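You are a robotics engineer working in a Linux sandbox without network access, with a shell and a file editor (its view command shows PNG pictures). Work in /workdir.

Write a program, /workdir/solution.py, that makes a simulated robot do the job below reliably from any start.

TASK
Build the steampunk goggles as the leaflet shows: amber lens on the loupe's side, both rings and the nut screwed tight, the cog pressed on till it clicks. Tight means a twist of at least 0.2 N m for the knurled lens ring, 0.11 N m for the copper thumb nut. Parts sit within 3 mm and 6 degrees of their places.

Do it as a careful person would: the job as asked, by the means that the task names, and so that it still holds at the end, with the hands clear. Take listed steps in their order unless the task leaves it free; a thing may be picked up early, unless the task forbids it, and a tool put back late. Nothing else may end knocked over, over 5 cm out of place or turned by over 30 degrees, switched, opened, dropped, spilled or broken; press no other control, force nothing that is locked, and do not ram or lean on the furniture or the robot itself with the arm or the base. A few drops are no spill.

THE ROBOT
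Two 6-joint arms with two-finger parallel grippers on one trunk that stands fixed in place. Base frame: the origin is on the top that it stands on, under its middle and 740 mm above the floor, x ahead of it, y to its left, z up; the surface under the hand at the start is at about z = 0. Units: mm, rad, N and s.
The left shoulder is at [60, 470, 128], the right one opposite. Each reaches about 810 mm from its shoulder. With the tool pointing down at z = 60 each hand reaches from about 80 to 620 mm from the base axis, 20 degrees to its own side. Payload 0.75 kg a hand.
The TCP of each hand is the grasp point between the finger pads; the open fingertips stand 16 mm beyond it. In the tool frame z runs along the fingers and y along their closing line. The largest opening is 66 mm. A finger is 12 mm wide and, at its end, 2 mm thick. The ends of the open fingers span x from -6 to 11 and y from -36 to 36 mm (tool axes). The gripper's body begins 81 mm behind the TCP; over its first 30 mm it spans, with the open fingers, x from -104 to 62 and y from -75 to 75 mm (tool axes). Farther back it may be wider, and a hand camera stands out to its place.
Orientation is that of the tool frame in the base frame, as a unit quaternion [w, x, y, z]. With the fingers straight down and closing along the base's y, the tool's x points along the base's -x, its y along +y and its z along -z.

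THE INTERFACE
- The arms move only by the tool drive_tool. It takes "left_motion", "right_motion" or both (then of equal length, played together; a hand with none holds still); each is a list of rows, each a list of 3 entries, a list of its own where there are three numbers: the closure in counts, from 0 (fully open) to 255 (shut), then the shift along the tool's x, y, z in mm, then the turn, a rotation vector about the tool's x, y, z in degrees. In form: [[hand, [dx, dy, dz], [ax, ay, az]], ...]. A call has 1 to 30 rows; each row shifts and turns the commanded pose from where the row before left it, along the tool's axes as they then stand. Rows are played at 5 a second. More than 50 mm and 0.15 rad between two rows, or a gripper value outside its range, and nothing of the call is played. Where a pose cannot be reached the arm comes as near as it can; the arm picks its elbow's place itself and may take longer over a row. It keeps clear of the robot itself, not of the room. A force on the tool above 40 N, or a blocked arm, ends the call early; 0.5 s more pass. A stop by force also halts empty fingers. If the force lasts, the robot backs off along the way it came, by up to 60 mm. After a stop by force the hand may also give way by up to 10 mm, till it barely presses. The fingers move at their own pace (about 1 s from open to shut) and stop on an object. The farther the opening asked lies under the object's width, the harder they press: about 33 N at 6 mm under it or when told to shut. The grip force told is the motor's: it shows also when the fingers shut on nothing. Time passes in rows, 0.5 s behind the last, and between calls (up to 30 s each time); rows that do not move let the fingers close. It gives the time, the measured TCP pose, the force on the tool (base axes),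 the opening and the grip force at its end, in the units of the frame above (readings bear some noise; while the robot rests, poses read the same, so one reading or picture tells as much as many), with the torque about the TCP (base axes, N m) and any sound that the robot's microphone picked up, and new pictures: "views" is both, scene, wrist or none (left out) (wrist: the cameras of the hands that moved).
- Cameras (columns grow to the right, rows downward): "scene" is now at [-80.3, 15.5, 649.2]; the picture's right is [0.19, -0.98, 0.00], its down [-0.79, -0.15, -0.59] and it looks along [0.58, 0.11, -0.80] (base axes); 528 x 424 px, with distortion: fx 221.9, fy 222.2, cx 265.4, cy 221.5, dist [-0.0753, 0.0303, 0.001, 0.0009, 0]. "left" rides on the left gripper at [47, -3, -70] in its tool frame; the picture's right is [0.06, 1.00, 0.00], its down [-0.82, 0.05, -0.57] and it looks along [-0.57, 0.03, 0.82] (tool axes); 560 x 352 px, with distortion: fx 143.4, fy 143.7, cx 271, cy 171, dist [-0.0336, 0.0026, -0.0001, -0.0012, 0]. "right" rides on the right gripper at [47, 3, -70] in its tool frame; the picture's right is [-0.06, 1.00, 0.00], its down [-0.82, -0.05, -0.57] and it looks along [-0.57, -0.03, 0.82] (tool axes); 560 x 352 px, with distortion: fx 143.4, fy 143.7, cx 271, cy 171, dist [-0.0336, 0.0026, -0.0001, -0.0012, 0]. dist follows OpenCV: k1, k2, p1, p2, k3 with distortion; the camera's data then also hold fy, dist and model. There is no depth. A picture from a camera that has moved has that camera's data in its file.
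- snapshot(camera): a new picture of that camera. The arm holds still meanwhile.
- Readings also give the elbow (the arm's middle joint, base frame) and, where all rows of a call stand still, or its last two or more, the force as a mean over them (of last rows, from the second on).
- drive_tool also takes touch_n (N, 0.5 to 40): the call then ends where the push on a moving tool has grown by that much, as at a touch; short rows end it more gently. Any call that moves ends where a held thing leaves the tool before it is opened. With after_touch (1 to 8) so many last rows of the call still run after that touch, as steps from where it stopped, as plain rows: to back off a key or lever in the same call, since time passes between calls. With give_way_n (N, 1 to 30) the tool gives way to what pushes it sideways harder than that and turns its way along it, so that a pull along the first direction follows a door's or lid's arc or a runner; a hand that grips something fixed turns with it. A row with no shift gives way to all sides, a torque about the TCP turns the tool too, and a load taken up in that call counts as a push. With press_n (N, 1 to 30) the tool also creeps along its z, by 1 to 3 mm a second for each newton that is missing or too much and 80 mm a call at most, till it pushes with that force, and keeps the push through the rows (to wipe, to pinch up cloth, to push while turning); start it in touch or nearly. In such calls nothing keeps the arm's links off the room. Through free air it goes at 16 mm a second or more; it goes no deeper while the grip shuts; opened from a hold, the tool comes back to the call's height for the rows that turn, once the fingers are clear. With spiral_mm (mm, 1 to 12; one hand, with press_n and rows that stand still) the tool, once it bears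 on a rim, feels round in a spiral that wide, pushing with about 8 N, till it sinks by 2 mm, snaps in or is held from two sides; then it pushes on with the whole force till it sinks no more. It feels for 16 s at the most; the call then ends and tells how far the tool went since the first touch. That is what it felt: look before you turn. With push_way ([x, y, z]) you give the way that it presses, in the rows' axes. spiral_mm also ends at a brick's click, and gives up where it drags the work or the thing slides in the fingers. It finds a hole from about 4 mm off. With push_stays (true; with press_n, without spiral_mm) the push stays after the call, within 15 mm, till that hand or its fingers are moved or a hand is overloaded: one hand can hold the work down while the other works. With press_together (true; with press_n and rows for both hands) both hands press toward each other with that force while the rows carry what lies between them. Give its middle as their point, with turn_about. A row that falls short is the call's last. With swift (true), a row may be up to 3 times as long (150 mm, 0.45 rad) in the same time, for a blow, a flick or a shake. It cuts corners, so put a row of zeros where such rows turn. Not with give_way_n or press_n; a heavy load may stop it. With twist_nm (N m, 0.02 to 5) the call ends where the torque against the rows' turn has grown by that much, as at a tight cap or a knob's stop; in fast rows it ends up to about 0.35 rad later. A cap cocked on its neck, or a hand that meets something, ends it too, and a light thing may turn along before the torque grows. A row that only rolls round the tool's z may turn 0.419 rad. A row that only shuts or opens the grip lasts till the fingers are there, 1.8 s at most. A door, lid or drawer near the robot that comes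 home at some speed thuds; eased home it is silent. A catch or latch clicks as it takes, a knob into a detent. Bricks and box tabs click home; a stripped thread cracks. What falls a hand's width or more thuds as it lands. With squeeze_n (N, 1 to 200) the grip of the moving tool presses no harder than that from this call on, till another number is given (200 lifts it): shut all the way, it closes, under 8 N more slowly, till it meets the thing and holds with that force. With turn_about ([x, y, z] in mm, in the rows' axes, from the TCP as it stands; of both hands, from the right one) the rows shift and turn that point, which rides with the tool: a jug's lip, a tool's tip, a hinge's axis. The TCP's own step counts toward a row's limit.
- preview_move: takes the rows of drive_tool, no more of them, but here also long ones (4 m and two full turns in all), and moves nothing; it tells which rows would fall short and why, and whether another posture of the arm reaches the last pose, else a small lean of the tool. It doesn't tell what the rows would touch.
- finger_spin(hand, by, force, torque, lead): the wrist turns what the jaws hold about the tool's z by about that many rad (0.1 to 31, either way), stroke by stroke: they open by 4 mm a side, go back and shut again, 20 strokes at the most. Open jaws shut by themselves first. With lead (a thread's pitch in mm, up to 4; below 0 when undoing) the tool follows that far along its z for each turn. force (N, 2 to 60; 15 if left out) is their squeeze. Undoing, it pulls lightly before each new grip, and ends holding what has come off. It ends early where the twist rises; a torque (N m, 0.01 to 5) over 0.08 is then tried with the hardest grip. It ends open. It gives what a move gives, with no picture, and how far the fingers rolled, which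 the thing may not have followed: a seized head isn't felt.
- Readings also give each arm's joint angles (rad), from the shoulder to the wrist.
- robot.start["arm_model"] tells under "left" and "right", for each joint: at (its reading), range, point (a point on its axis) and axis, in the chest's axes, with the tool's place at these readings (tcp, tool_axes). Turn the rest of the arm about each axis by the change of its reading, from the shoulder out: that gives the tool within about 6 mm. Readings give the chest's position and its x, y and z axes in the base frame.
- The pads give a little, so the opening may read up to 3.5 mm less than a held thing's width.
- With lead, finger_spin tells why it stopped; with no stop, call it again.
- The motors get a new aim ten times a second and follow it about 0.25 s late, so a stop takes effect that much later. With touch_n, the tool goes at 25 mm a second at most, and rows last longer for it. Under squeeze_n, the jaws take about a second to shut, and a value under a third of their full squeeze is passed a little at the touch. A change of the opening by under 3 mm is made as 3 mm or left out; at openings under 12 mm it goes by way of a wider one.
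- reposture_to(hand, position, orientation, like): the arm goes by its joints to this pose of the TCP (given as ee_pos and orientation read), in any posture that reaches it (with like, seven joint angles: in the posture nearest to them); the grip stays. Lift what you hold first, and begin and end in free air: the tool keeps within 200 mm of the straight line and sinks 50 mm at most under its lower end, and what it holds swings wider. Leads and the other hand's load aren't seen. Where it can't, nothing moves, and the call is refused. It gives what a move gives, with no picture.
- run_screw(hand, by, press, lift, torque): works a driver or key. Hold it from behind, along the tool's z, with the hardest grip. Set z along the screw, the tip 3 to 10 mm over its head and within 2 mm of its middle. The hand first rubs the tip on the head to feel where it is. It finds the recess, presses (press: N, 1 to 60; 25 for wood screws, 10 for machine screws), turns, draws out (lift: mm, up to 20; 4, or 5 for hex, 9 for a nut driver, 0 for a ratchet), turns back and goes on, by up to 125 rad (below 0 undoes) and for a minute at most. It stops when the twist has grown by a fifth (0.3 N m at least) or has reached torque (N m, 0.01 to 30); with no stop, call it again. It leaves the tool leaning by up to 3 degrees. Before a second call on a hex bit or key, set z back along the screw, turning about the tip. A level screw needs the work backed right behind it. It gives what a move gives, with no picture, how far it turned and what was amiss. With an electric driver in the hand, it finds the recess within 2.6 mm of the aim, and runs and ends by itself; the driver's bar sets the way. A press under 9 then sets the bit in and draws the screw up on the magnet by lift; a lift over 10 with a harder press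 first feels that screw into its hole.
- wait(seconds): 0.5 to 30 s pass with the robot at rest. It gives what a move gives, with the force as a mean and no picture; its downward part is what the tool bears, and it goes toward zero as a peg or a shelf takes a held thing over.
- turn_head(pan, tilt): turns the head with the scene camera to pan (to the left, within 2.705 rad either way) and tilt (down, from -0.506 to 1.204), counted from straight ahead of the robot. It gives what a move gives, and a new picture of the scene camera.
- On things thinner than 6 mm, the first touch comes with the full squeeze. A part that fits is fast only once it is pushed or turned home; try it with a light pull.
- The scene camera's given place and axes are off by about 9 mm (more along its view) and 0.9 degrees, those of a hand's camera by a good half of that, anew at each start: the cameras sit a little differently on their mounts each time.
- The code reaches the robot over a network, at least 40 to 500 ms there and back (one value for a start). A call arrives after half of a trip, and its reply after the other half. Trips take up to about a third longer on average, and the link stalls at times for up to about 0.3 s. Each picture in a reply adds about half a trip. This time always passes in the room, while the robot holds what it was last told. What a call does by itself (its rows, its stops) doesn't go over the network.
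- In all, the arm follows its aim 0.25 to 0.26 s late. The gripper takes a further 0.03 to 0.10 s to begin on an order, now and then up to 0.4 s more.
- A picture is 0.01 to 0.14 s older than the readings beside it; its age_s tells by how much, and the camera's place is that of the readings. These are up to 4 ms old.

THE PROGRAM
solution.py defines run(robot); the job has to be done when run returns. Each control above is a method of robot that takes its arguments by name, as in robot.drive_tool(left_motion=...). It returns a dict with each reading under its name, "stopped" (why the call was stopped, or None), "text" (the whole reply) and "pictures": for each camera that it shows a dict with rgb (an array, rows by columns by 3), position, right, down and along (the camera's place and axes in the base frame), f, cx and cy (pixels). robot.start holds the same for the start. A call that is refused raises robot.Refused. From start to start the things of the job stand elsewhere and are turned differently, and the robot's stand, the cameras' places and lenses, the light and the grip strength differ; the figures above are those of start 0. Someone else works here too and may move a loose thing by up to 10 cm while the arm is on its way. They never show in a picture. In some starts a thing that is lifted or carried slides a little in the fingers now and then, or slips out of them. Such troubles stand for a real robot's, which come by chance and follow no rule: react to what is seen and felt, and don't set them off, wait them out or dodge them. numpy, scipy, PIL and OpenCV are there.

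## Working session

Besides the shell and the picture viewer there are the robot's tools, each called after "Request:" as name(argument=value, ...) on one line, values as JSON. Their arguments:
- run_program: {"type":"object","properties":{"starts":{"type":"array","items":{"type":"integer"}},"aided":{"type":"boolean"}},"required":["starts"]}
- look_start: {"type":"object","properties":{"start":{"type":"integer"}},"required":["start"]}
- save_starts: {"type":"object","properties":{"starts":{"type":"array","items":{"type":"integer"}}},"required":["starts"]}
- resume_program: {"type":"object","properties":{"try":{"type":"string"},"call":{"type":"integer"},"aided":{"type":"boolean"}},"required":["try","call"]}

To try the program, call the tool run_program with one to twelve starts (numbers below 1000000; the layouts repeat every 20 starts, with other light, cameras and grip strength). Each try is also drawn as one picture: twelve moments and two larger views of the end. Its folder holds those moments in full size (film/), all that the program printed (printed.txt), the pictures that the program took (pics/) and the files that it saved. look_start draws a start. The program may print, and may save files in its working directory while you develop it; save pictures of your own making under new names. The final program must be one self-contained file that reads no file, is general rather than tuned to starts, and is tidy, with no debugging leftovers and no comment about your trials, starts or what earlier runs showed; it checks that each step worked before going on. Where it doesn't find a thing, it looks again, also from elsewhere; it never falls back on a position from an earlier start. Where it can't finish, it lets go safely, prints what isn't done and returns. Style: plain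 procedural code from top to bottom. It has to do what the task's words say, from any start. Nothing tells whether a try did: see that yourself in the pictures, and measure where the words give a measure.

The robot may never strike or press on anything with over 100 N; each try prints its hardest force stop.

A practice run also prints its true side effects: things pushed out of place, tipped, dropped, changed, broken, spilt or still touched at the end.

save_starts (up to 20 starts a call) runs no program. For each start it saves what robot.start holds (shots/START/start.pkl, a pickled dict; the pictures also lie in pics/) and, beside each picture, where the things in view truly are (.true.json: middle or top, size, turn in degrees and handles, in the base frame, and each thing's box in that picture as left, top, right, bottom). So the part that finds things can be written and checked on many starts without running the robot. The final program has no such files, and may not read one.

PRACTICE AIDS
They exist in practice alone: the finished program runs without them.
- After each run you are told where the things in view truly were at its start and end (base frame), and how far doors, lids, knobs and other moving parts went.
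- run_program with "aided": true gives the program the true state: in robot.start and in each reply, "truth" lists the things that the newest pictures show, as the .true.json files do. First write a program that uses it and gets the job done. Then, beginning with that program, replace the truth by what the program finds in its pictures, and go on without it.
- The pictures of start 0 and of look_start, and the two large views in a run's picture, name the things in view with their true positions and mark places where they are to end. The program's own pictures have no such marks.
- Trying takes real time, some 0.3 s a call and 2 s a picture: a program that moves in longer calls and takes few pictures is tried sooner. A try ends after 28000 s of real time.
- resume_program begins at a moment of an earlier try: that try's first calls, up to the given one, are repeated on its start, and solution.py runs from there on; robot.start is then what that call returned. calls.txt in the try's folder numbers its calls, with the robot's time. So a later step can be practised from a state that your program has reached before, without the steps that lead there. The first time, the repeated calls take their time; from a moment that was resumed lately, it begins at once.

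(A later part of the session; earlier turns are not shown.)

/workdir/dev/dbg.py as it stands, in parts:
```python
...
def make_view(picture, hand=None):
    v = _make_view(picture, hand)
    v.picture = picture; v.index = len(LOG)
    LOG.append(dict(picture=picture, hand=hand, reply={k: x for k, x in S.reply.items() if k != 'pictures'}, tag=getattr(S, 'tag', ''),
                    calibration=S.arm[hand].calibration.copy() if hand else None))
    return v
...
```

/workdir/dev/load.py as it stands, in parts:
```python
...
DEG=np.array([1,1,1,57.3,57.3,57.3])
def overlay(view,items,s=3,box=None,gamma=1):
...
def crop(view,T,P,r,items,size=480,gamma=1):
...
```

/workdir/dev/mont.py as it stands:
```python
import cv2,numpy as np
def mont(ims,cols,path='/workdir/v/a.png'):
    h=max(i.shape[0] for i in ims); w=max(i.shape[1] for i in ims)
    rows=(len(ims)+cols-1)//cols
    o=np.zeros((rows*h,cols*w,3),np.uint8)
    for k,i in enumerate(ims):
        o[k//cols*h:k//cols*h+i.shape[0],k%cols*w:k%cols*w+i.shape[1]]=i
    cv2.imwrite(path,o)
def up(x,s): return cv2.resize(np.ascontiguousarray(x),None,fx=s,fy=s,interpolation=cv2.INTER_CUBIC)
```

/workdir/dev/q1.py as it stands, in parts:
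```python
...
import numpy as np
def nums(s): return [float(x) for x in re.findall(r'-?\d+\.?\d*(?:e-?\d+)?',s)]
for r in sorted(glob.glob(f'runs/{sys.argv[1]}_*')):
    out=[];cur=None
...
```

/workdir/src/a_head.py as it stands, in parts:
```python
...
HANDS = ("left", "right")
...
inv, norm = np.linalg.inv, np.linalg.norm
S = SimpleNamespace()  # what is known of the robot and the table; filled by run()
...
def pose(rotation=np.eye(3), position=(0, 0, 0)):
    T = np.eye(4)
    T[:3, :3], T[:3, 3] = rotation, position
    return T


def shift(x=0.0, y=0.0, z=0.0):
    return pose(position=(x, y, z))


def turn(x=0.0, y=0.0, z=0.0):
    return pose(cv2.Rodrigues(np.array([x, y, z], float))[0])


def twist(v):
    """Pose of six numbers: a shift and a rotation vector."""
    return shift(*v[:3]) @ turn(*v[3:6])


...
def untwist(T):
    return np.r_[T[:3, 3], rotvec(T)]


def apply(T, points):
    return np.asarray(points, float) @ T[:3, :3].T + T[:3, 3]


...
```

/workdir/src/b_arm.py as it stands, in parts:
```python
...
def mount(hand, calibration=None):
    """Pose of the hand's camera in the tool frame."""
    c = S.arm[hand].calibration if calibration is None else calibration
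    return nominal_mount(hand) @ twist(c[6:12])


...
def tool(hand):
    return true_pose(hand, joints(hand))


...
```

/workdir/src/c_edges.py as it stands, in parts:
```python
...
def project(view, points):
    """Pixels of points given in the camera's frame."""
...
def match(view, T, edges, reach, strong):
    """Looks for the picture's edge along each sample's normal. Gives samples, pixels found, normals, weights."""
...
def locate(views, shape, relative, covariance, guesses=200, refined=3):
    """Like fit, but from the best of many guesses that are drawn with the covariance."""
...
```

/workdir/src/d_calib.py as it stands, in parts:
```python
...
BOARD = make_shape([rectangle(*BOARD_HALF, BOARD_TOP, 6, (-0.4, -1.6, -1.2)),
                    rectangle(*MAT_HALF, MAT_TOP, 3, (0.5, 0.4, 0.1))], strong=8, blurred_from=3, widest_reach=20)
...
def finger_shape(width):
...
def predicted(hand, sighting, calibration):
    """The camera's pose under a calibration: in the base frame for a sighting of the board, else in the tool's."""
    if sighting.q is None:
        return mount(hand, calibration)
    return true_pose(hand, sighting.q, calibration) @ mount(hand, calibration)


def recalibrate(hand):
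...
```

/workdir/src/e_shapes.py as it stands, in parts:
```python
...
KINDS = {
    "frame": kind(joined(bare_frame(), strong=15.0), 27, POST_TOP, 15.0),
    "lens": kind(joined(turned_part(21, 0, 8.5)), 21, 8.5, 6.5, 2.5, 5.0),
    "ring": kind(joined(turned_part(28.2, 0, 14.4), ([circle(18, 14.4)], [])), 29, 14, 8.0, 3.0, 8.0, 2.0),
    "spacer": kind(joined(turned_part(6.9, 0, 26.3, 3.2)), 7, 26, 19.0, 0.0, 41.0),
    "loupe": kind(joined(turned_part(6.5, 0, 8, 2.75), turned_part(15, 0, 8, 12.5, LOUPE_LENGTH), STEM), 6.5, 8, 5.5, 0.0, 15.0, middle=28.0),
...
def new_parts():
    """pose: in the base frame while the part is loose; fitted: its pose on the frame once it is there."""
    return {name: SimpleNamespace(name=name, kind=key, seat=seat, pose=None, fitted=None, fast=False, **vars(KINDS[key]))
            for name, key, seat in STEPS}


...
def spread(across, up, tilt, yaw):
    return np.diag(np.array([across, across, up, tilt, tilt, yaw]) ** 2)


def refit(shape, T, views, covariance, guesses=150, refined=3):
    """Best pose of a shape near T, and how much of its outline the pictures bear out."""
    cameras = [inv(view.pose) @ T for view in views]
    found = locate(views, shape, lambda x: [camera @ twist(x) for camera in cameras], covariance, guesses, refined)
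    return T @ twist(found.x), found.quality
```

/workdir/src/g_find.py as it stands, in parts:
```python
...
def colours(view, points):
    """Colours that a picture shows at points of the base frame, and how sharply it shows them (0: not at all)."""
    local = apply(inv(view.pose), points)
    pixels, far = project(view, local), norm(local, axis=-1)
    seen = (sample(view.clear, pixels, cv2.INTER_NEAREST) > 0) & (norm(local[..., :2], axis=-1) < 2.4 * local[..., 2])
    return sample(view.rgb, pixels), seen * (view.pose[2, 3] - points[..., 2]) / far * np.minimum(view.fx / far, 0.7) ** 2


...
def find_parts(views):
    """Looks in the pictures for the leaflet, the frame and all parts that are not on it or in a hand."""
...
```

View /workdir/v/a.png

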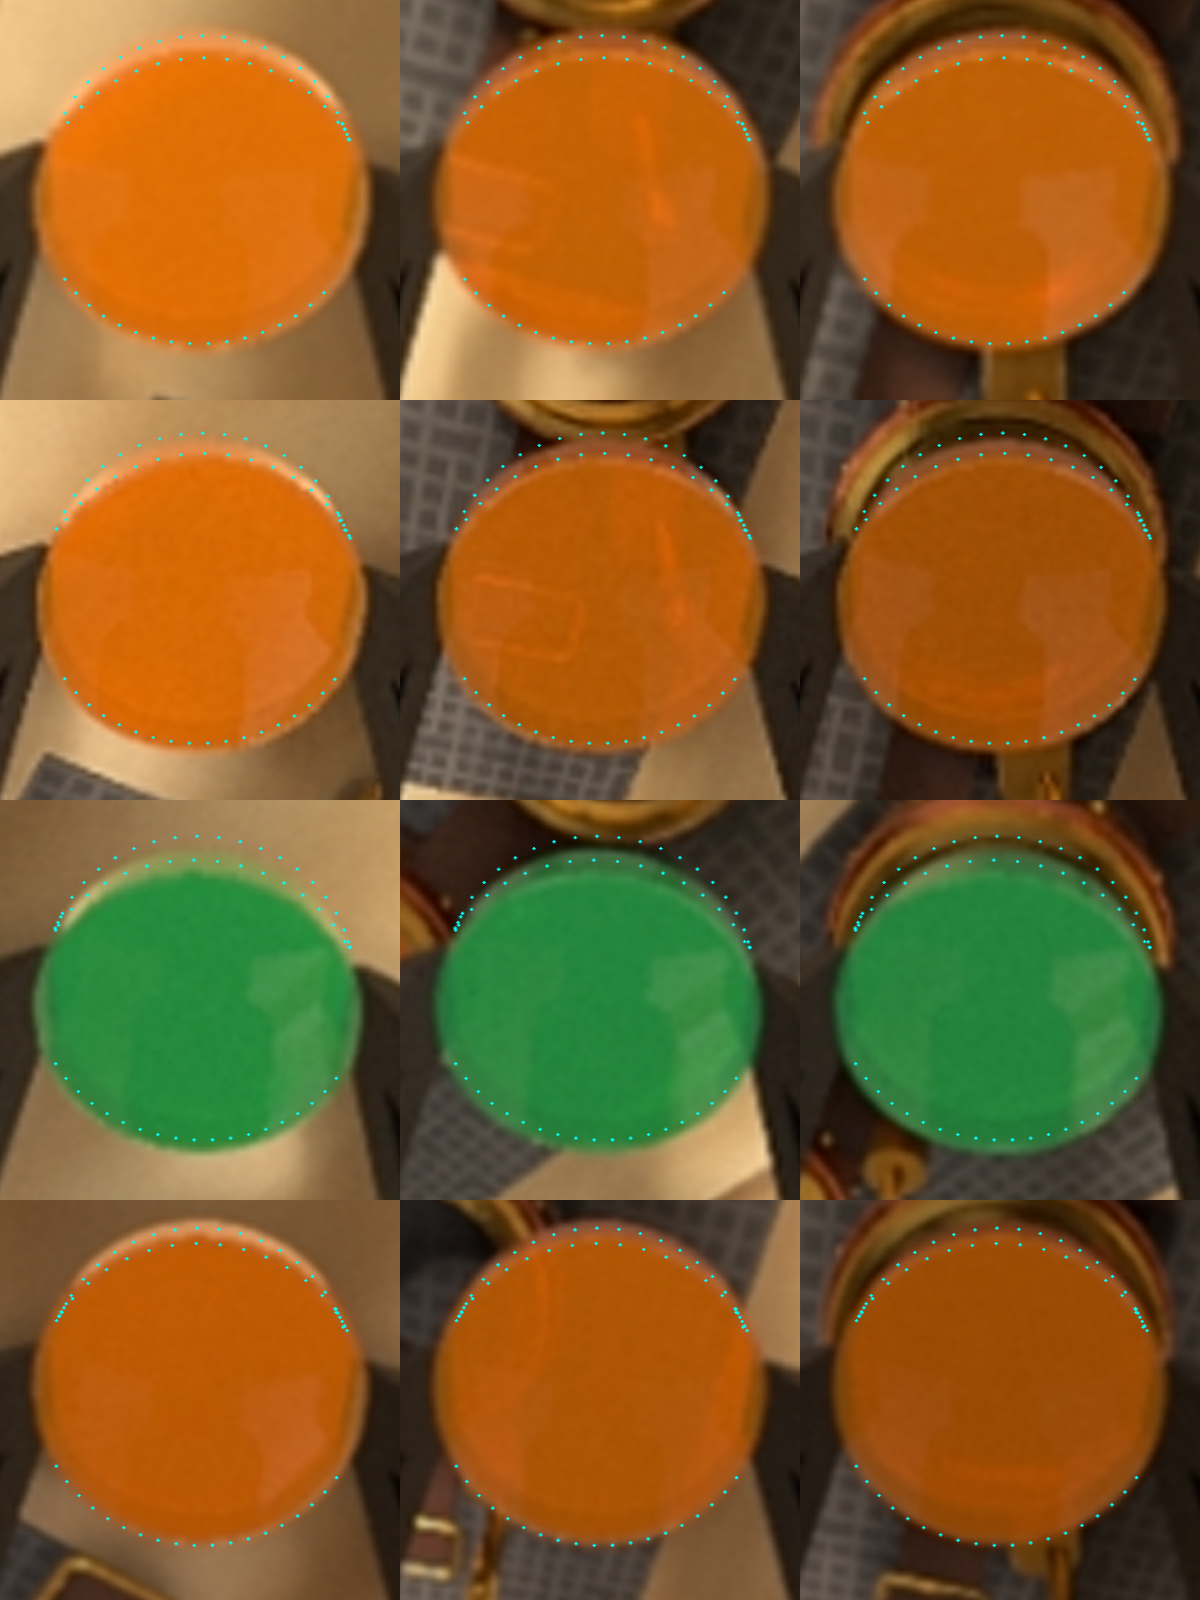

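```bash
cd /workdir; python3 - <<'EOF'
import json,glob
t=json.load(open(sorted(glob.glob('shots/2/pics/*scene.true.json'))[0]))
for x in (t if isinstance(t,list) else t['things']): print({k:v for k,v in x.items() if k in ('name','size','foot_top_z')})
EOF
cat > dev/q3.py <<'EOF'
exec(open('/workdir/dev/load.py').read())
# side-on views of lenses from the surveys
ims=[]
for run in ('024_start202','024_start205','024_start213'):
    d=pickle.load(open(f'runs/{run}/log.pkl','rb'))
    for k,v in d['state'].items(): setattr(S,k,v)
    vs=[]
    for e in d['log'][1:21]:
        S.reply=e['reply']; vs.append(make_view(e['picture'],e['hand']))
    S.parts=new_parts(); S.frame=S.parts['frame']
    def say(*a): pass
    find_parts(vs)
    for n in ('amber lens','green lens'):
        T=S.parts[n].pose; c=[]
        for v in vs:
            l=apply(inv(v.pose),T[:3,3]); r=v.pose[:3,3]-T[:3,3]
            if l[2]>0 and colours(v,T[None,None,:3,3])[1][0,0]>0: c.append((v.fx/l[2]*np.hypot(*r[:2])/norm(r),v))
        for _,v in sorted(c,key=lambda x:-x[0])[:2]:
            ims.append(crop(v,T,[0,0,4],32,[(KINDS['lens'].shape,T)],330))
mont(ims,4)
EOF
python3 dev/q3.py
```

```text
{'name': 'goggle frame', 'size': [236.0, 54.0, 55.0], 'foot_top_z': [10.0, 65.0]}
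{'name': 'green goggle lens', 'size': [42.0, 42.0, 9.0], 'foot_top_z': [0.0, 9.0]}
{'name': 'amber goggle lens', 'size': [42.0, 42.0, 9.0], 'foot_top_z': [9.0, 18.0]}
{'name': 'black loupe spacer', 'size': [14.0, 14.0, 26.0], 'foot_top_z': [9.0, 35.0]}
{'name': 'swing loupe', 'size': [69.0, 30.0, 8.0], 'foot_top_z': [9.0, 17.0]}
{'name': 'knurled lens ring', 'size': [58.0, 58.0, 14.0], 'foot_top_z': [9.0, 24.0]}
{'name': 'knurled lens ring', 'size': [58.0, 58.0, 14.0], 'foot_top_z': [9.0, 24.0]}
{'name': 'copper thumb nut', 'size': [22.0, 22.0, 14.0], 'foot_top_z': [0.0, 14.0]}
{'name': 'silver brow cog', 'size': [22.0, 21.0, 14.0], 'foot_top_z': [9.0, 23.0]}
{'name': 'goggles leaflet', 'size': [420.0, 193.0, 265.0], 'foot_top_z': [0.0, 265.0]}
{'name': 'goggles project board', 'size': [620.0, 200.0, 21.0], 'foot_top_z': [0.0, 21.0]}
```

View /workdir/v/a.png

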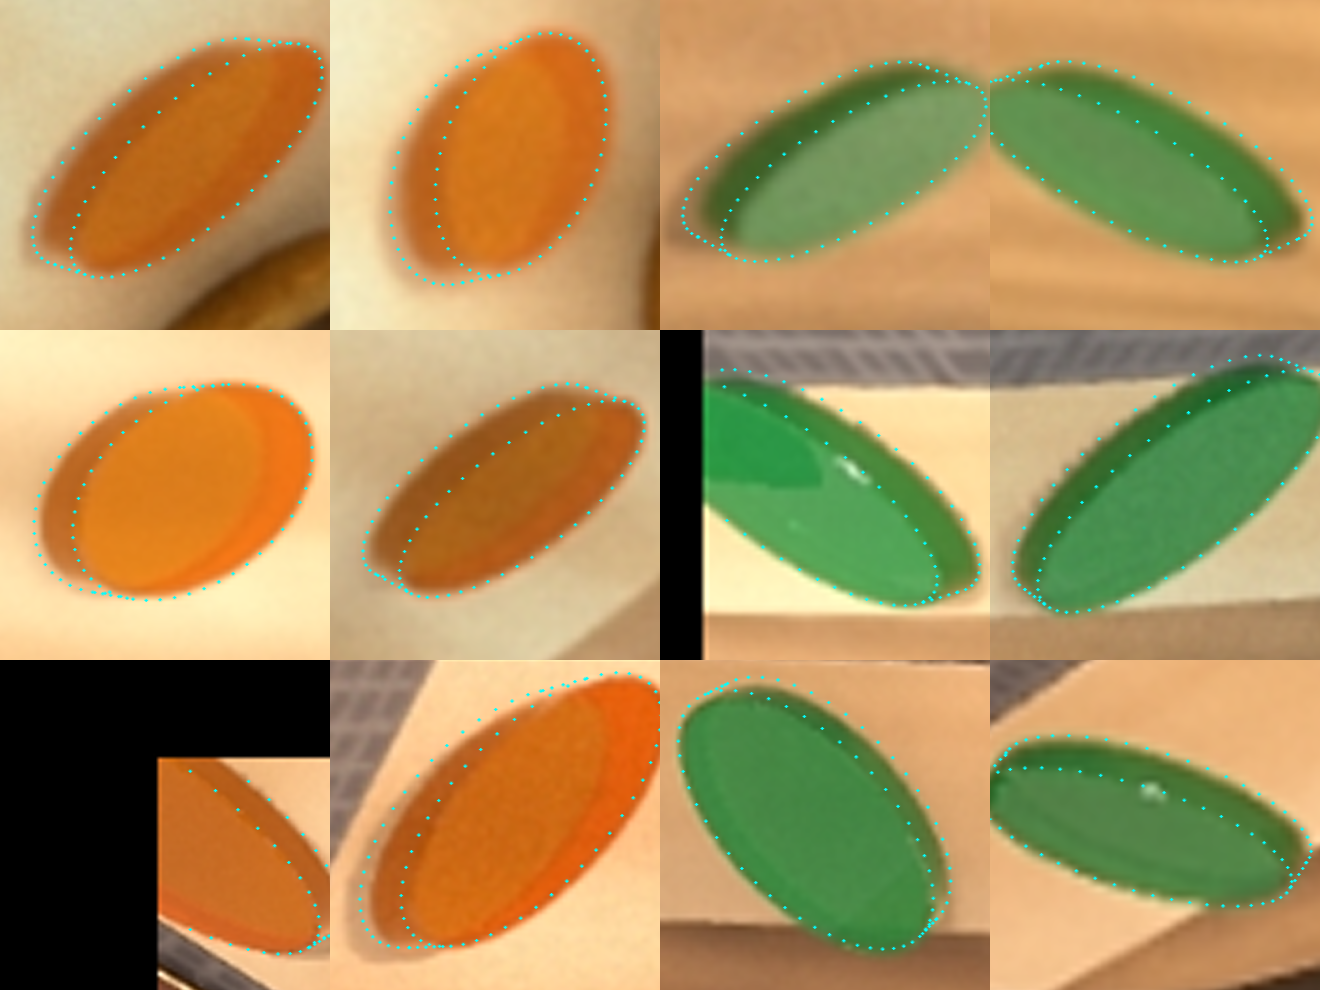

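```bash
cd /workdir; cat > dev/q4.py <<'EOF'
exec(open('/workdir/dev/load.py').read())
for run in sorted(glob.glob('runs/024_*')):
    d=pickle.load(open(f'{run}/log.pkl','rb'))
    for k,v in d['state'].items(): setattr(S,k,v)
    for h in HANDS:
        L=[e for e in d['log'] if e['hand']==h]
        f=lambda c: apply(inv(mount(h,c)),[2,0,16])
        cs=[L[min(i,len(L)-1)]['calibration'] for i in (4,10,20,40,999)]
        fs=[s for s in S.arm[h].sightings if s.q is None]
        print(run[-3:],h[0],len(fs),len(S.arm[h].sightings),'tip dist',np.array([norm(f(c)) for c in cs]).round(1),'fingers',np.array([norm(apply(inv(s.pose),[2,0,16])) for s in fs]).round(1), 'c',cs[-1][6:9].round(1))
EOF
python3 dev/q4.py; grep -h "^[0-9]*s hold" runs/024_*/debug.txt | awk '{printf "%s ",$3}'
```

```text
200 l 4 55 tip dist [100.   99.9  99.9 100.3 100.1] fingers [100.   99.9  99.9 100. ] c [-1.7 -2.5 -3.2]
200 r 4 50 tip dist [102.7 102.8 102.6 102.5 103. ] fingers [102.8 102.7 102.7 102.8] c [ 1.1 -1.9 -6. ]
201 l 4 69 tip dist [92.4 92.4 92.4 92.5 92.6] fingers [92.4 92.3 92.3 92.4] c [1.5 5.6 5.6]
201 r 4 86 tip dist [98.9 98.9 98.9 99.  99.2] fingers [98.8 98.7 98.8 99. ] c [ 3.2  0.9 -1.8]
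202 l 4 136 tip dist [110.  110.5 110.6 111.1 112.9] fingers [109.8 109.7 109.8 109.9] c [ -2.9   1.6 -15.6]
202 r 4 114 tip dist [95.5 95.5 95.6 95.6 95.7] fingers [95.6 95.4 95.4 95.6] c [ 3.8 -2.9  1.3]
203 l 4 32 tip dist [90. 90. 90. 90. 90.] fingers [90.  89.9 89.9 90. ] c [-0.7 -0.9  7.1]
203 r 4 31 tip dist [87.2 87.2 87.2 87.2 87.3] fingers [87.3 87.1 87.1 87.2] c [ 6.   0.3 10.3]
205 l 4 47 tip dist [85.8 85.8 85.8 85.7 85.7] fingers [85.8 85.8 85.7 85.8] c [ 2.4 -1.6 11.4]
205 r 4 40 tip dist [98.3 98.2 98.3 98.2 98.2] fingers [98.3 98.2 98.3 98.3] c [-0.7  2.4 -0.7]
207 l 4 34 tip dist [97.2 97.2 97.3 97.3 97.3] fingers [97.3 97.2 97.1 97.3] c [ 4.8 -4.1 -0.4]
207 r 4 35 tip dist [97.7 97.7 97.7 97.7 97.7] fingers [97.7 97.6 97.6 97.7] c [-6.2 -0.6 -0.4]
209 l 4 42 tip dist [85.5 85.5 85.8 85.8 85.9] fingers [85.7 85.6 85.6 85.6] c [-0.3 -1.2 11.3]
209 r 4 116 tip dist [89.9 90.  90.  90.  89.9] fingers [89.9 89.8 90.  89.9] c [-3.9 -3.6  7. ]
213 l 4 42 tip dist [96.1 96.  96.1 96.1 96. ] fingers [96.2 96.1 96.2 96.1] c [5.3 2.1 1.6]
213 r 4 43 tip dist [101.3 101.2 101.3 101.2 101.4] fingers [101.3 101.  101.3 101.3] c [ 0.9  2.5 -3.9]
216 l 4 122 tip dist [ 99.8  99.8  99.9 100.  100.1] fingers [100.   99.8  99.7  99.8] c [-2.5  1.5 -2.7]
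216 r 4 124 tip dist [90.9 90.8 90.7 90.7 90.9] fingers [90.8 90.8 90.7 90.9] c [3.6 0.  6.4]
219 l 4 46 tip dist [90.3 90.3 90.3 90.4 90.4] fingers [90.5 90.2 90.2 90.4] c [ 2.7 -1.2  6.8]
219 r 4 40 tip dist [95.5 95.4 95.4 95.4 95.5] fingers [95.5 95.4 95.4 95.4] c [ 2.1 -0.   1.8]
7.1 6.7 6.9 7.4 7.2 6.1 5.9 6.4 6.7 6.8 7.1 6.8 5.2 5.4 6.1 6.0 6.7 6.9 5.4 6.1 6.2 6.3 6.3 6.2 6.2 6.2 6.2 6.0 6.0 6.1 7.0 7.4 6.9 
```

```bash
cd /workdir; cat > dev/q5.py <<'EOF'
exec(open('/workdir/dev/load.py').read())
ims=[]
for run,h in (('202','left'),('205','left'),('202','right')):
    d=pickle.load(open(f'runs/024_start{run}/log.pkl','rb'))
    for k,v in d['state'].items(): setattr(S,k,v)
    e=[e for e in d['log'] if e['hand']==h][1]; S.reply=e['reply']; v=make_view(e['picture'],h); v.clear=v.open
    s=[s for s in S.arm[h].sightings if s.q is None][1]
    print(v.fx,v.fy,v.cx,v.cy,v.distortion,v.opening, np.sqrt(np.diag(inv(s.scale.T@s.scale)))*DEG)
    ims.append(overlay(v,[(finger_shape(v.opening),inv(s.pose))],3.2,(110,130,450,270),.6))
mont(ims,1)
EOF
python3 dev/q5.py
```

```text
143.4 143.7 271.0 171.0 [-0.03  0.   -0.   -0.    0.  ] 66.1 [0.72 0.7  0.47 0.36 0.36 0.17]
143.4 143.7 271.0 171.0 [-0.03  0.   -0.   -0.    0.  ] 66.0 [0.5  0.47 0.39 0.26 0.29 0.14]
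143.4 143.7 271.0 171.0 [-0.03  0.   -0.   -0.    0.  ] 66.1 [0.62 0.56 0.44 0.31 0.34 0.16]
```

View /workdir/v/a.png

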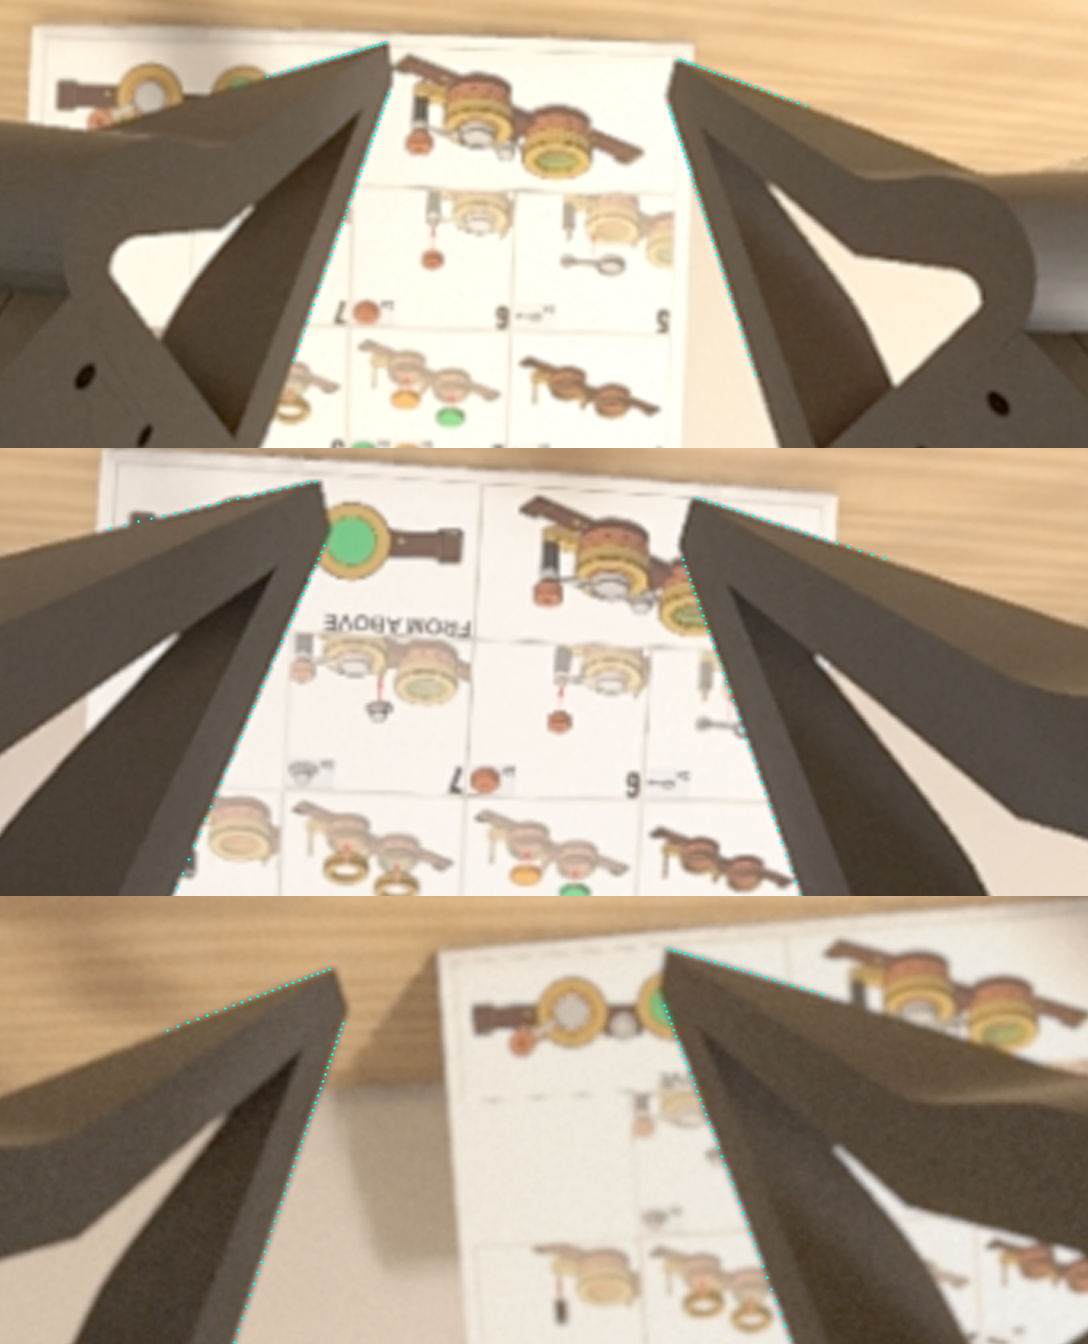

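```bash
cd /workdir; cat > dev/q6.py <<'EOF'
exec(open('/workdir/dev/load.py').read())
from scipy.optimize import least_squares
import copy
for run in sorted(glob.glob('runs/024_*')):
    d=pickle.load(open(f'{run}/log.pkl','rb'))
    for k,v in d['state'].items(): setattr(S,k,v)
    for h in HANDS:
        L=[e for e in d['log'] if e['hand']==h][:16]; data=[]
        for e in L:
            S.reply=e['reply']; v=make_view(e['picture'],h)
            f=locate([v],BOARD,lambda x:[inv(v.pose@twist(x))@S.board],np.diag(np.square([2,2,2,.01,.01,.01])),30,1)
            if f.quality<.5: continue
            T=inv(v.pose@twist(f.x))@S.board
            data.append((v,T,match(v,T,BOARD.edges,2,8)))
        def res(p):
            o=[]
            for k,(v,T,m) in enumerate(data):
                w=copy.copy(v); w.fx=v.fx*(1+p[0]); w.fy=v.fy*(1+p[0]); w.cx=v.cx+p[1]; w.cy=v.cy+p[2]; w.distortion=np.array(v.distortion)+[p[3],0,0,0,0]
                o.append(((project(w,apply(twist(p[4+6*k:10+6*k])@T,m[0][:,:3]))-m[1])*m[2]).sum(1)*np.sqrt(m[3]))
            return np.concatenate(o)
        p0=np.zeros(4+6*len(data))
        r=least_squares(res,p0,loss='cauchy',f_scale=.4,x_scale='jac',max_nfev=12)
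        print(run[-3:],h[0],len(data),'df%',round(100*r.x[0],2),'c',r.x[1:3].round(1),'k1',r.x[3].round(4),'cost',round(np.median(abs(res(p0))),3),round(np.median(abs(r.fun)),3),flush=True)
EOF
python3 dev/q6.py
```

```text
200 l 16 df% -0.56 c [-1.  -1.5] k1 0.0 cost 0.099 0.085
200 r 16 df% -0.26 c [-0.2 -1.1] k1 0.0002 cost 0.097 0.09
201 l 16 df% -0.27 c [-0.7 -1.1] k1 0.0001 cost 0.082 0.078
201 r 16 df% 0.17 c [-0.3 -1.5] k1 0.0002 cost 0.097 0.089
202 l 16 df% 0.29 c [-0.5 -1.1] k1 0.0 cost 0.092 0.078
202 r 16 df% 0.3 c [-0.1 -1.2] k1 0.0003 cost 0.113 0.095
203 l 16 df% 0.13 c [-0.9 -0.6] k1 0.0 cost 0.09 0.084
203 r 16 df% -0.14 c [-0.  -1.1] k1 -0.0002 cost 0.091 0.087
205 l 16 df% -0.2 c [-0.8 -1.1] k1 -0.0 cost 0.091 0.085
205 r 16 df% 0.31 c [ 0.  -0.6] k1 -0.0 cost 0.076 0.074
207 l 16 df% -0.32 c [-0.8 -1.5] k1 0.0002 cost 0.084 0.074
207 r 16 df% 0.54 c [-0.2 -0.6] k1 0.0003 cost 0.098 0.094
209 l 15 df% -1.27 c [-3.2  1.5] k1 0.0012 cost 0.12 0.111
209 r 16 df% 0.31 c [-0.3 -0.9] k1 0.0002 cost 0.095 0.093
213 l 16 df% -1.27 c [-1.4 -1.9] k1 0.0001 cost 0.091 0.077
213 r 16 df% 0.18 c [ 0.1 -0.9] k1 0.0001 cost 0.087 0.081
216 l 16 df% -0.61 c [-0.7 -1.7] k1 -0.0001 cost 0.095 0.086
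216 r 16 df% -0.73 c [-0.2 -1.9] k1 0.0 cost 0.091 0.085
219 l 16 df% 0.5 c [-0.5 -0.6] k1 0.0003 cost 0.108 0.096
219 r 16 df% 0.3 c [-0.3 -0.6] k1 -0.0 cost 0.097 0.091
```

```bash
cd /workdir; cat > dev/q7.py <<'EOF'
exec(open('/workdir/dev/load.py').read())
for run in sorted(glob.glob('runs/024_*')):
    d=pickle.load(open(f'{run}/log.pkl','rb'))
    for k,v in d['state'].items(): setattr(S,k,v)
    for h in HANDS:
        arm=S.arm[h]; all_=arm.sightings; f=lambda c: apply(mount(h,c),[0,0,0])
        fs=[s for s in all_ if s.q is None]; full=arm.calibration.copy()
        arm.sightings=[s for s in all_ if s.q is not None][:60]
        recalibrate(h); recalibrate(h)
        res=np.array([untwist(inv(s.pose)@predicted(h,s,arm.calibration)) for s in arm.sightings])
        print(run[-3:],h[0],'fingers',fs[1].pose[:3,3].round(1),'board-fingers',(f(arm.calibration)-fs[1].pose[:3,3]).round(1),'sd',np.sqrt(np.diag(arm.doubt))[6:9].round(1),'res',np.median(abs(res),axis=0)[:3].round(2),'joint',(57.3*arm.calibration[:6]).round(1), 'foot',arm.calibration[12:15].round(1))
EOF
python3 dev/q7.py
```

```text
200 l fingers [ 50.7  -5.3 -71.1] board-fingers [0.6 0.6 0.4] sd [0.4 0.3 0.4] res [0.32 0.55 0.5 ] joint [-0.5 -0.7 -0.1  0.3  1.2 -2. ] foot [11.5 -2.7 -4.2]
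200 r fingers [ 51.7   4.1 -73.7] board-fingers [ 0.4  0.1 -1. ] sd [0.4 0.2 0.3] res [0.62 0.54 0.62] joint [-0.4  0.7 -0.2  0.4  1.4 -0.8] foot [11.7 -6.7  2.3]
201 l fingers [ 39.6  -1.6 -68.3] board-fingers [-0.   0.7 -1.2] sd [0.3 0.2 0.3] res [0.34 0.19 0.29] joint [-0.3 -0.3  0.3 -0.   1.7 -0.7] foot [-1.5 -9.5  0.4]
201 r fingers [ 47.1   5.9 -71.6] board-fingers [ 0.2  0.  -0.8] sd [0.3 0.2 0.2] res [0.31 0.29 0.26] joint [-0.2 -0.1 -0.2  2.9  1.2  0.4] foot [  2.3 -11.5   2.2]
202 l fingers [ 52.8  -6.8 -81. ] board-fingers [ 1.9  0.7 -3.4] sd [0.3 0.2 0.3] res [0.28 0.23 0.21] joint [ 0.4 -0.2 -0.2  0.  -0.  -5.6] foot [-6.   2.2 -0.7]
202 r fingers [ 48.7   6.4 -67. ] board-fingers [-0.1  0.2 -0.5] sd [0.3 0.2 0.3] res [0.29 0.2  0.18] joint [ 0.4  0.3 -0.6 -1.5 -0.1  1.1] foot [-11.2   2.4  -0.8]
203 l fingers [ 43.6  -3.8 -63.6] board-fingers [ 0.2  0.8 -0.3] sd [0.3 0.3 0.4] res [0.65 0.39 0.23] joint [ 0.3 -0.   0.  -2.2 -0.7 -4.1] foot [ 0.5  0.6 -1.7]
203 r fingers [ 40.8   8.6 -61.5] board-fingers [-0.2 -0.4 -1.4] sd [0.3 0.3 0.4] res [0.75 0.34 0.5 ] joint [ 0.1  0.6 -0.6 -1.1 -0.1 -1.7] foot [ 0.9  1.6 -0.2]
205 l fingers [ 41.9  -0.9 -59.9] board-fingers [0.1 0.5 0.3] sd [0.3 0.2 0.3] res [0.6  0.25 0.32] joint [-0.3 -0.   0.6 -1.3 -1.8 -0.2] foot [ 3.3  9.7 -0.7]
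205 r fingers [ 45.5   1.9 -72. ] board-fingers [ 0.  -0.1 -0.3] sd [0.3 0.2 0.3] res [0.44 0.33 0.35] joint [ 0.2  0.2 -0.8 -1.3  1.3  0.1] foot [ 9.8  8.1 -0.2]
207 l fingers [ 51.    1.  -67.9] board-fingers [ 0.   1.  -0.5] sd [0.3 0.2 0.4] res [0.27 0.19 0.2 ] joint [ 0.1  0.1  0.2 -1.9  0.7  1.5] foot [-4.5 -1.6 -1.8]
207 r fingers [ 48.   -3.5 -70. ] board-fingers [ 0.3  0.4 -0.3] sd [0.3 0.3 0.4] res [0.25 0.28 0.17] joint [ 0.1 -0.2 -0.7  1.6 -0.4  0.8] foot [-4.8 -0.   0.1]
209 l fingers [ 41.8  -3.4 -59.7] board-fingers [-0.  1. -1.] sd [0.3 0.3 0.4] res [0.4  0.36 0.35] joint [-0.7 -0.2 -0.2  2.7  1.6  1.8] foot [  8.1 -13.3  -3.6]
209 r fingers [ 46.4  -1.6 -62.1] board-fingers [-0.1  0.7 -0.2] sd [0.3 0.2 0.2] res [0.17 0.15 0.18] joint [-0.7  0.2 -0.2  2.1  1.5 -0.9] foot [6.3 8.  2.9]
213 l fingers [ 44.8   2.  -70. ] board-fingers [-0.1  0.9 -0. ] sd [0.3 0.2 0.3] res [0.28 0.27 0.25] joint [ 0.8  0.5 -0.2 -4.  -0.6 -1.9] foot [-4.  -6.8 -3.3]
213 r fingers [ 47.1   3.1 -74.3] board-fingers [ 0.2  0.3 -1.1] sd [0.3 0.2 0.3] res [0.25 0.23 0.3 ] joint [ 0.3 -0.2 -0.2 -1.5 -0.1  0.3] foot [-1.3 -7.4 -2.5]
216 l fingers [ 47.2  -6.3 -72.7] board-fingers [ 0.2  1.4 -0.8] sd [0.3 0.2 0.2] res [0.24 0.2  0.24] joint [-0.5 -0.2  0.3  0.3  0.9 -2.8] foot [ 6.7 11.7 -0.9]
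216 r fingers [ 43.    6.3 -64.8] board-fingers [ 0.2 -0.1 -0. ] sd [0.3 0.2 0.2] res [0.21 0.16 0.15] joint [ 0.6  0.2 -0.5 -1.8 -1.6 -1.6] foot [-1.9 10.2  0.6]
219 l fingers [ 44.5  -0.5 -63.6] board-fingers [-0.1  1.1 -0.6] sd [0.3 0.2 0.3] res [0.3  0.27 0.34] joint [-0.1 -0.1 -0.5  0.6 -0.1 -2.4] foot [-3.4  7.4 -0. ]
219 r fingers [ 45.8   4.8 -68.6] board-fingers [ 0.2  0.1 -0.3] sd [0.3 0.2 0.3] res [0.28 0.23 0.37] joint [ 0.4 -0.   0.1 -2.4  2.2  2.3] foot [ 3.8  7.5 -1.3]
```

```bash
cd /workdir; cat > dev/q8.py <<'EOF'
exec(open('/workdir/dev/load.py').read())
d=pickle.load(open(f'runs/024_start202/log.pkl','rb'))
for k,v in d['state'].items(): setattr(S,k,v)
h='left'
for i in (1,2,5,8,21,22,23,24,25,53,54,55):
    e=d['log'][i]; S.reply=e['reply']; S.arm[h].calibration=d['log'][max(i+1,21)]['calibration']; v=make_view(e['picture'],h)
    f=locate([v],BOARD,lambda x:[inv(shift(*x[:3])@v.pose@turn(*x[3:]))@S.board],np.diag(np.square([3,3,3,.02,.02,.02])),200,3)
    o=f'{i} cam {v.pose[:3,3].round(1)} tool {v.tool[:3,3].round(1)} board says {f.x*DEG} q{f.quality:.2f}'
    if i in (21,22,53,54):
        T,q=refit(KINDS['lens'].shape,shift(148,210,9),[v],spread(2,4,.002,.01)); o+=f' lens {T[:3,3].round(1)} {q:.2f}'
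    print(o)
EOF
python3 dev/q8.py; grep -v "^[0-9]*s     " runs/024_start202/debug.txt | grep -v -e frame -e hover -e FOUND | grep -e gripped -e TROUBLE -e "set down" -e seen | cut -c1-110 | head -30
```

```text
1 cam [189.9 111.6 232.4] tool [244. 112. 151.] board says [-0.48 -0.08  0.   -0.15 -0.02  0.03] q0.90
2 cam [201.4 124.3 202.2] tool [284.1 131.3 150.5] board says [-2.9  -0.89 -1.8  -0.63  0.01 -0.1 ] q0.88
5 cam [176.2 295.1 236.5] tool [215.1 302.5 147.1] board says [-0.16 -0.22  0.78 -0.15  0.03  0.13] q0.91
8 cam [202.6  67.6 221.2] tool [234.7  60.6 129.1] board says [ 0.86  0.08  0.18  0.09 -0.    0.04] q0.91
21 cam [138.7 219.  135.1] tool [159.9 169.8  53.3] board says [ 0.81  0.12 -0.1   0.01 -0.05 -0.08] q0.82 lens [147.  209.7   8.6] 0.80
22 cam [127.8 255.4 125.2] tool [149.6 206.   43.6] board says [ 0.7   0.16  0.09  0.05 -0.16 -0.09] q0.74 lens [147.7 209.5   8.6] 0.71
23 cam [127.1 253.4 126.3] tool [148.  204.8  44. ] board says [ 0.82  0.19  0.16  0.05 -0.14 -0.09] q0.71
24 cam [204.3  -7.7 169.4] tool [223.  -55.4  86.1] board says [ 0.49  0.94  0.34  0.02  0.06 -0.17] q0.82
25 cam [200.1   9.  152. ] tool [214.  -22.3  60.3] board says [ 0.56  0.01  0.4   0.03  0.02 -0.17] q0.91
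53 cam [137.2 221.8 134.2] tool [163.7 175.1  51.9] board says [ 0.03  0.08 -0.22 -0.01  0.04 -0.05] q0.82 lens [147.3 210.8   8.5] 0.79
54 cam [122.5 255.5 125.6] tool [149.3 208.9  43.3] board says [ 0.42  0.16  0.25  0.06 -0.1  -0.09] q0.76 lens [147.5 210.7   8.7] 0.70
55 cam [122.6 254.4 128. ] tool [149.4 207.3  46. ] board says [ 0.74  0.31 -0.    0.07 -0.15 -0.11] q0.72
90s amber lens seen [-0.21  0.03  0.02  0.95  0.07 -0.  ] 0.72
98s  gripped [ 1.44  0.53 -0.56] F[-0.4 -0.8  3.8] M[ 0.02  0.19 -0.02] w40.5 g25.9 []
176s TROUBLE the amber lens does not go onto its seat
189s  set down 4.7 F[-1.3  3.1  2.6] M[-0.15 -0.03  0.12] w40.5 g24.9 []
278s amber lens seen [-0.39 -0.32 -0.09  0.85  0.12 -0.  ] 0.74
283s  gripped [-0.09 -0.25 -0.71] F[ 0.4 -1.9  7.2] M[ 0.18 -0.06  0.  ] w40.7 g25.9 []
370s TROUBLE the amber lens does not go onto its seat
385s  set down 3.3 F[ 0.1 -0.9  3.4] M[0.13 0.   0.04] w40.7 g26.3 []
480s amber lens seen [-0.32  0.03  0.04  1.08  0.17 -0.  ] 0.76
486s  gripped [ 0.1  -0.35 -0.44] F[-1.5  2.   3.9] M[ 0.17 -0.12  0.05] w40.3 g26.2 []
581s TROUBLE the amber lens does not go onto its seat
596s  set down 3.3 F[-0.4  1.6  5.2] M[ 0.06 -0.03  0.1 ] w40.3 g25.7 []
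688s amber lens seen [ 0.07 -0.16  0.18  0.96  0.18  0.  ] 0.73
694s  gripped [-0.81  0.59 -0.2 ] F[-2.9  4.2 -0.2] M[-0.07  0.01  0.  ] w40.7 g25.7 []
780s TROUBLE the amber lens does not go onto its seat
793s  set down 5.7 F[-1.5  2.7  2.1] M[ 0.13 -0.04  0.03] w40.7 g26.3 []
887s amber lens seen [-0.03 -0.32 -0.31  0.62 -0.1  -0.  ] 0.76
898s  gripped [-0.13  0.36 -1.11] F[ 2.3 -4.4  0.1] M[-0.13  0.    0.07] w40.7 g26.8 []
1029s TROUBLE the amber lens does not go onto its seat
1045s  set down 32.5 F[-1.   1.2 -0.6] M[ 0.12 -0.03  0.07] w40.5 g25.5 []
1140s amber lens seen [ 0.02 -0.2   0.22  0.66  0.04  0.  ] 0.76
1161s TROUBLE the fingers do not get round the amber lens
1258s amber lens seen [-0.06 -0.11 -0.01  0.8   0.25 -0.  ] 0.76
1279s TROUBLE the fingers do not get round the amber lens
1376s amber lens seen [-0.03 -0.33 -0.01  0.6   0.12 -0.  ] 0.76
1396s TROUBLE the fingers do not get round the amber lens
1494s amber lens seen [-0.25  0.06  0.45  0.61  0.05  0.  ] 0.7
1515s TROUBLE the fingers do not get round the amber lens
1610s amber lens seen [-0.09 -0.17  0.33  0.76  0.21  0.  ] 0.73
1631s TROUBLE the fingers do not get round the amber lens
```

```bash
cd /workdir; awk 'NR>=925 && NR<=930' runs/024_start202/calls.txt | cut -c1-250; python3 - <<'EOF'
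import pickle,numpy as np,glob
np.set_printoptions(precision=1,suppress=True,linewidth=170)
for r in sorted(glob.glob('runs/024_*')):
    d=pickle.load(open(r+'/log.pkl','rb'))
    print(r[-3:],*[ (1000*d['state']['arm'][h].lead).round().astype(int).tolist() for h in ('left','right')])
d=pickle.load(open('runs/024_start202/log.pkl','rb'))
print([(i,e['tag'][11:],round(e['reply']['clock'])) for i,e in enumerate(d['log']) if e['tag'] and 850<e['reply']['clock']<1300])
EOF
grep -A14 "^898s" runs/024_start202/debug.txt | cut -c1-130;  grep -B12 "^1045s" runs/024_start202/debug.txt | cut -c1-130
```

```text
925 1214.0 s snapshot
926 1215.6 s drive_tool
927 1215.7 s snapshot
928 1218.9 s drive_tool
929 1218.9 s snapshot
930 1220.7 s drive_tool
200 [[-8, -31, -14, -3, 0, -3], [4, -4, 0, -3, 0, -3]] [[-6, -27, -22, 7, 4, 1], [3, 2, 4, 7, 4, 13]]
201 [[-6, -38, -13, 8, -2, -6], [2, -10, 5, 8, -2, -4]] [[-9, -31, -15, 0, 0, 1], [4, -8, -1, 0, 0, 3]]
202 [[11, -28, -63, -17, 3, 18], [25, -10, -23, -17, 3, 46]] [[-5, -30, -15, 0, 0, -5], [6, -5, -3, 0, 0, 5]]
203 [[-10, -30, -16, 5, 0, -8], [6, -10, 0, 5, 0, -6]] [[-9, -33, -26, 0, 8, -2], [5, -8, -12, 0, 8, 4]]
205 [[-6, -30, -22, 0, 2, -4], [5, -6, -3, 0, 2, -2]] [[-8, -33, -22, 2, 6, -7], [5, -10, -2, 2, 6, 2]]
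207 [[-6, -29, -20, 9, 1, -10], [5, -2, -2, 9, 1, -7]] [[-4, -33, -19, -1, -3, -3], [5, -4, -7, -1, -3, 0]]
209 [[-8, -20, -17, 0, 2, -11], [2, 0, -6, 0, 2, -4]] [[-6, -38, -15, -1, -2, -2], [5, -9, -3, -1, -2, 8]]
213 [[-6, -28, -20, -1, 2, -6], [6, -3, -4, -1, 2, -1]] [[-6, -24, -21, 12, -4, -12], [2, 1, -4, 12, -4, -2]]
216 [[-6, -34, -18, 3, 1, -8], [7, -3, 1, 3, 1, -3]] [[-10, -36, -27, -2, 3, 6], [2, -13, -7, -2, 3, 24]]
219 [[-8, -34, -15, -3, 3, -5], [4, -10, -1, -3, 3, -4]] [[-8, -40, -8, 0, 0, -1], [3, -12, 7, 0, 0, 0]]
[(149, 'take', 885), (150, 'take', 887), (151, 'take', 900), (152, 'put', 906), (153, 'put', 910), (154, 'put', 923), (155, 'put', 935), (156, 'put', 952), (157, 'put', 977), (158, 'put', 1002), (159, 'down', 1035), (181, 'take', 1135), (182, 'take', 1140), (204, 'take', 1254), (205, 'take', 1258)]
898s  gripped [-0.13  0.36 -1.11] F[ 2.3 -4.4  0.1] M[-0.13  0.    0.07] w40.7 g26.8 []
900s  held amber lens [ 3.24  0.11 16.92] [ 1.32  0.09 -2.69 -0.18 -0.37 -0.07] [0.48 0.75]
906s  held amber lens [ 2.45  0.11 18.64] [  0.21  -0.     1.56  -0.03 -12.6   -0.38] [0.64 0.8 ]
906s  frame 0.6 [ 0.16 -0.01 -0.31 -0.03 -0.03 -0.08] 0.63
910s  held amber lens [ 2.37 -0.12 18.63] [-0.02 -0.23 -0.02 -0.01 -0.6  -0.26] [0.79 0.84]
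910s  frame 0.6 [-0.24  0.35 -0.45  0.12  0.07  0.01] 0.48
910s  frame 2 [-0.25  0.36 -0.44  0.13  0.08  0.01] 0.48
910s  frame 5 [-0.25  0.36 -0.44  0.13  0.08  0.01] 0.48
915s  hover [0.09 0.55 0.42]
921s  lowered 2.8 [ 0.18  0.15 -2.78] F[-3.2  8.6  9.7] M[-0.08  0.01  0.14] w40.7 g26.3 []
923s  held amber lens [ 2.41 -0.13 18.63] [ 0.02 -0.24 -0.02  0.   -0.57 -0.24] [0.81 0.86]
923s  frame 0.6 [ 0.24 -0.38 -0.53  0.15 -0.02  0.12] 0.49
924s  hover [-0.11  0.47  0.5 ]
930s  lowered 2.8 [-0.54 -0.34 -2.81] F[ 1.7 -5.5 12.8] M[ 0.31 -0.01  0.16] w40.5 g26.0 []
935s  held amber lens [ 1.96 -0.14 18.62] [-0.41 -0.25 -0.03  0.01 -0.71 -0.23] [0.79 0.79]
977s  frame 5 [-0.04 -0.17 -0.56  0.11  0.02 -0.13] 0.44
991s  hover [ 2.47 -4.96 -4.91]
997s  lowered 29.8 [  2.03  -6.24 -29.85] F[-1.8  5.7 -1.5] M[-0.09 -0.09  0.06] w40.5 g25.9 []
1002s  held amber lens [ 4.09 -0.69 15.18] [-2.08 -0.22  1.76 -0.05  3.87 -8.02] [0.37 0.74]
1002s  frame 0.6 [ 0.33  0.04 -0.62  0.06 -0.06  0.  ] 0.44
1002s  frame 2 [ 0.35  0.04 -0.63  0.06 -0.07  0.  ] 0.44
1002s  frame 5 [ 0.42  0.06 -0.67  0.07 -0.04  0.13] 0.45
1018s  hover [ -0.72   0.76 -15.84]
1023s  lowered 47.8 [ -0.17   1.04 -47.82] F[-2.6  7.3  0. ] M[-0.1  -0.12  0.1 ] w40.5 g25.9 []
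Looking again: the amber lens does not go onto its seat.
1029s TROUBLE the amber lens does not go onto its seat
1035s  held amber lens [ 3.37 -0.11 16.09] [-1.34  0.31  1.47  0.06 13.38  6.52] [0.54 0.63]
1045s  set down 32.5 F[-1.   1.2 -0.6] M[ 0.12 -0.03  0.07] w40.5 g25.5 []
```

```bash
cd /workdir; cat > dev/q9.py <<'EOF'
exec(open('/workdir/dev/load.py').read())
import re
def nums(s): return [float(x) for x in re.findall(r'-?\d+\.?\d*(?:e-?\d+)?',s)]
ims=[];seen=0
for run in sorted(glob.glob(f'runs/{sys.argv[1]}_*')):
    if run.endswith('202'): continue
    d=pickle.load(open(f'{run}/log.pkl','rb'))
    for k,v in d['state'].items(): setattr(S,k,v)
    clocks=np.array([e['reply']['clock'] for e in d['log']]); prev=None
    for l in open(run+'/debug.txt'):
        if ' gripped' in l: prev=None
        m=re.match(r'(\d+)s  held (.*?) (\[.*)',l)
        if not m: continue
        n=nums(m[3]); i=int(abs(clocks-float(m[1])).argmin())
        if n[10]>n[9]+.08 and prev is not None and 'frame' not in m[2] and (norm([n[3],n[5]])>2 or abs(n[7])>5) and not ('lens' in m[2] and -17<n[7]<-9):
            pair=[]
            for j in (prev,i):
                e=d['log'][j]; S.reply=e['reply']; v=make_view(e['picture'],e['hand']); v.pose=mount(e['hand'])
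                pair.append(crop(v,np.eye(4),[2,0,13],34 if 'ring' in m[2] or 'lens' in m[2] else 20,[],170,.8))
            im=np.hstack(pair+[np.full((170,6,3),255,np.uint8)]); im[::17,:,:]//=2
            cv2.putText(im,f'{run[-3:]} {m[2][:3]} x{n[3]:.1f} z{n[5]:.1f} r{n[7]:.0f} {n[9]}/{n[10]}',(3,12),0,.42,(255,255,255),1); ims.append(im)
        prev=i
print(len(ims)); mont(ims[:28],4)
EOF
python3 dev/q9.py 024
```

```text
15
```

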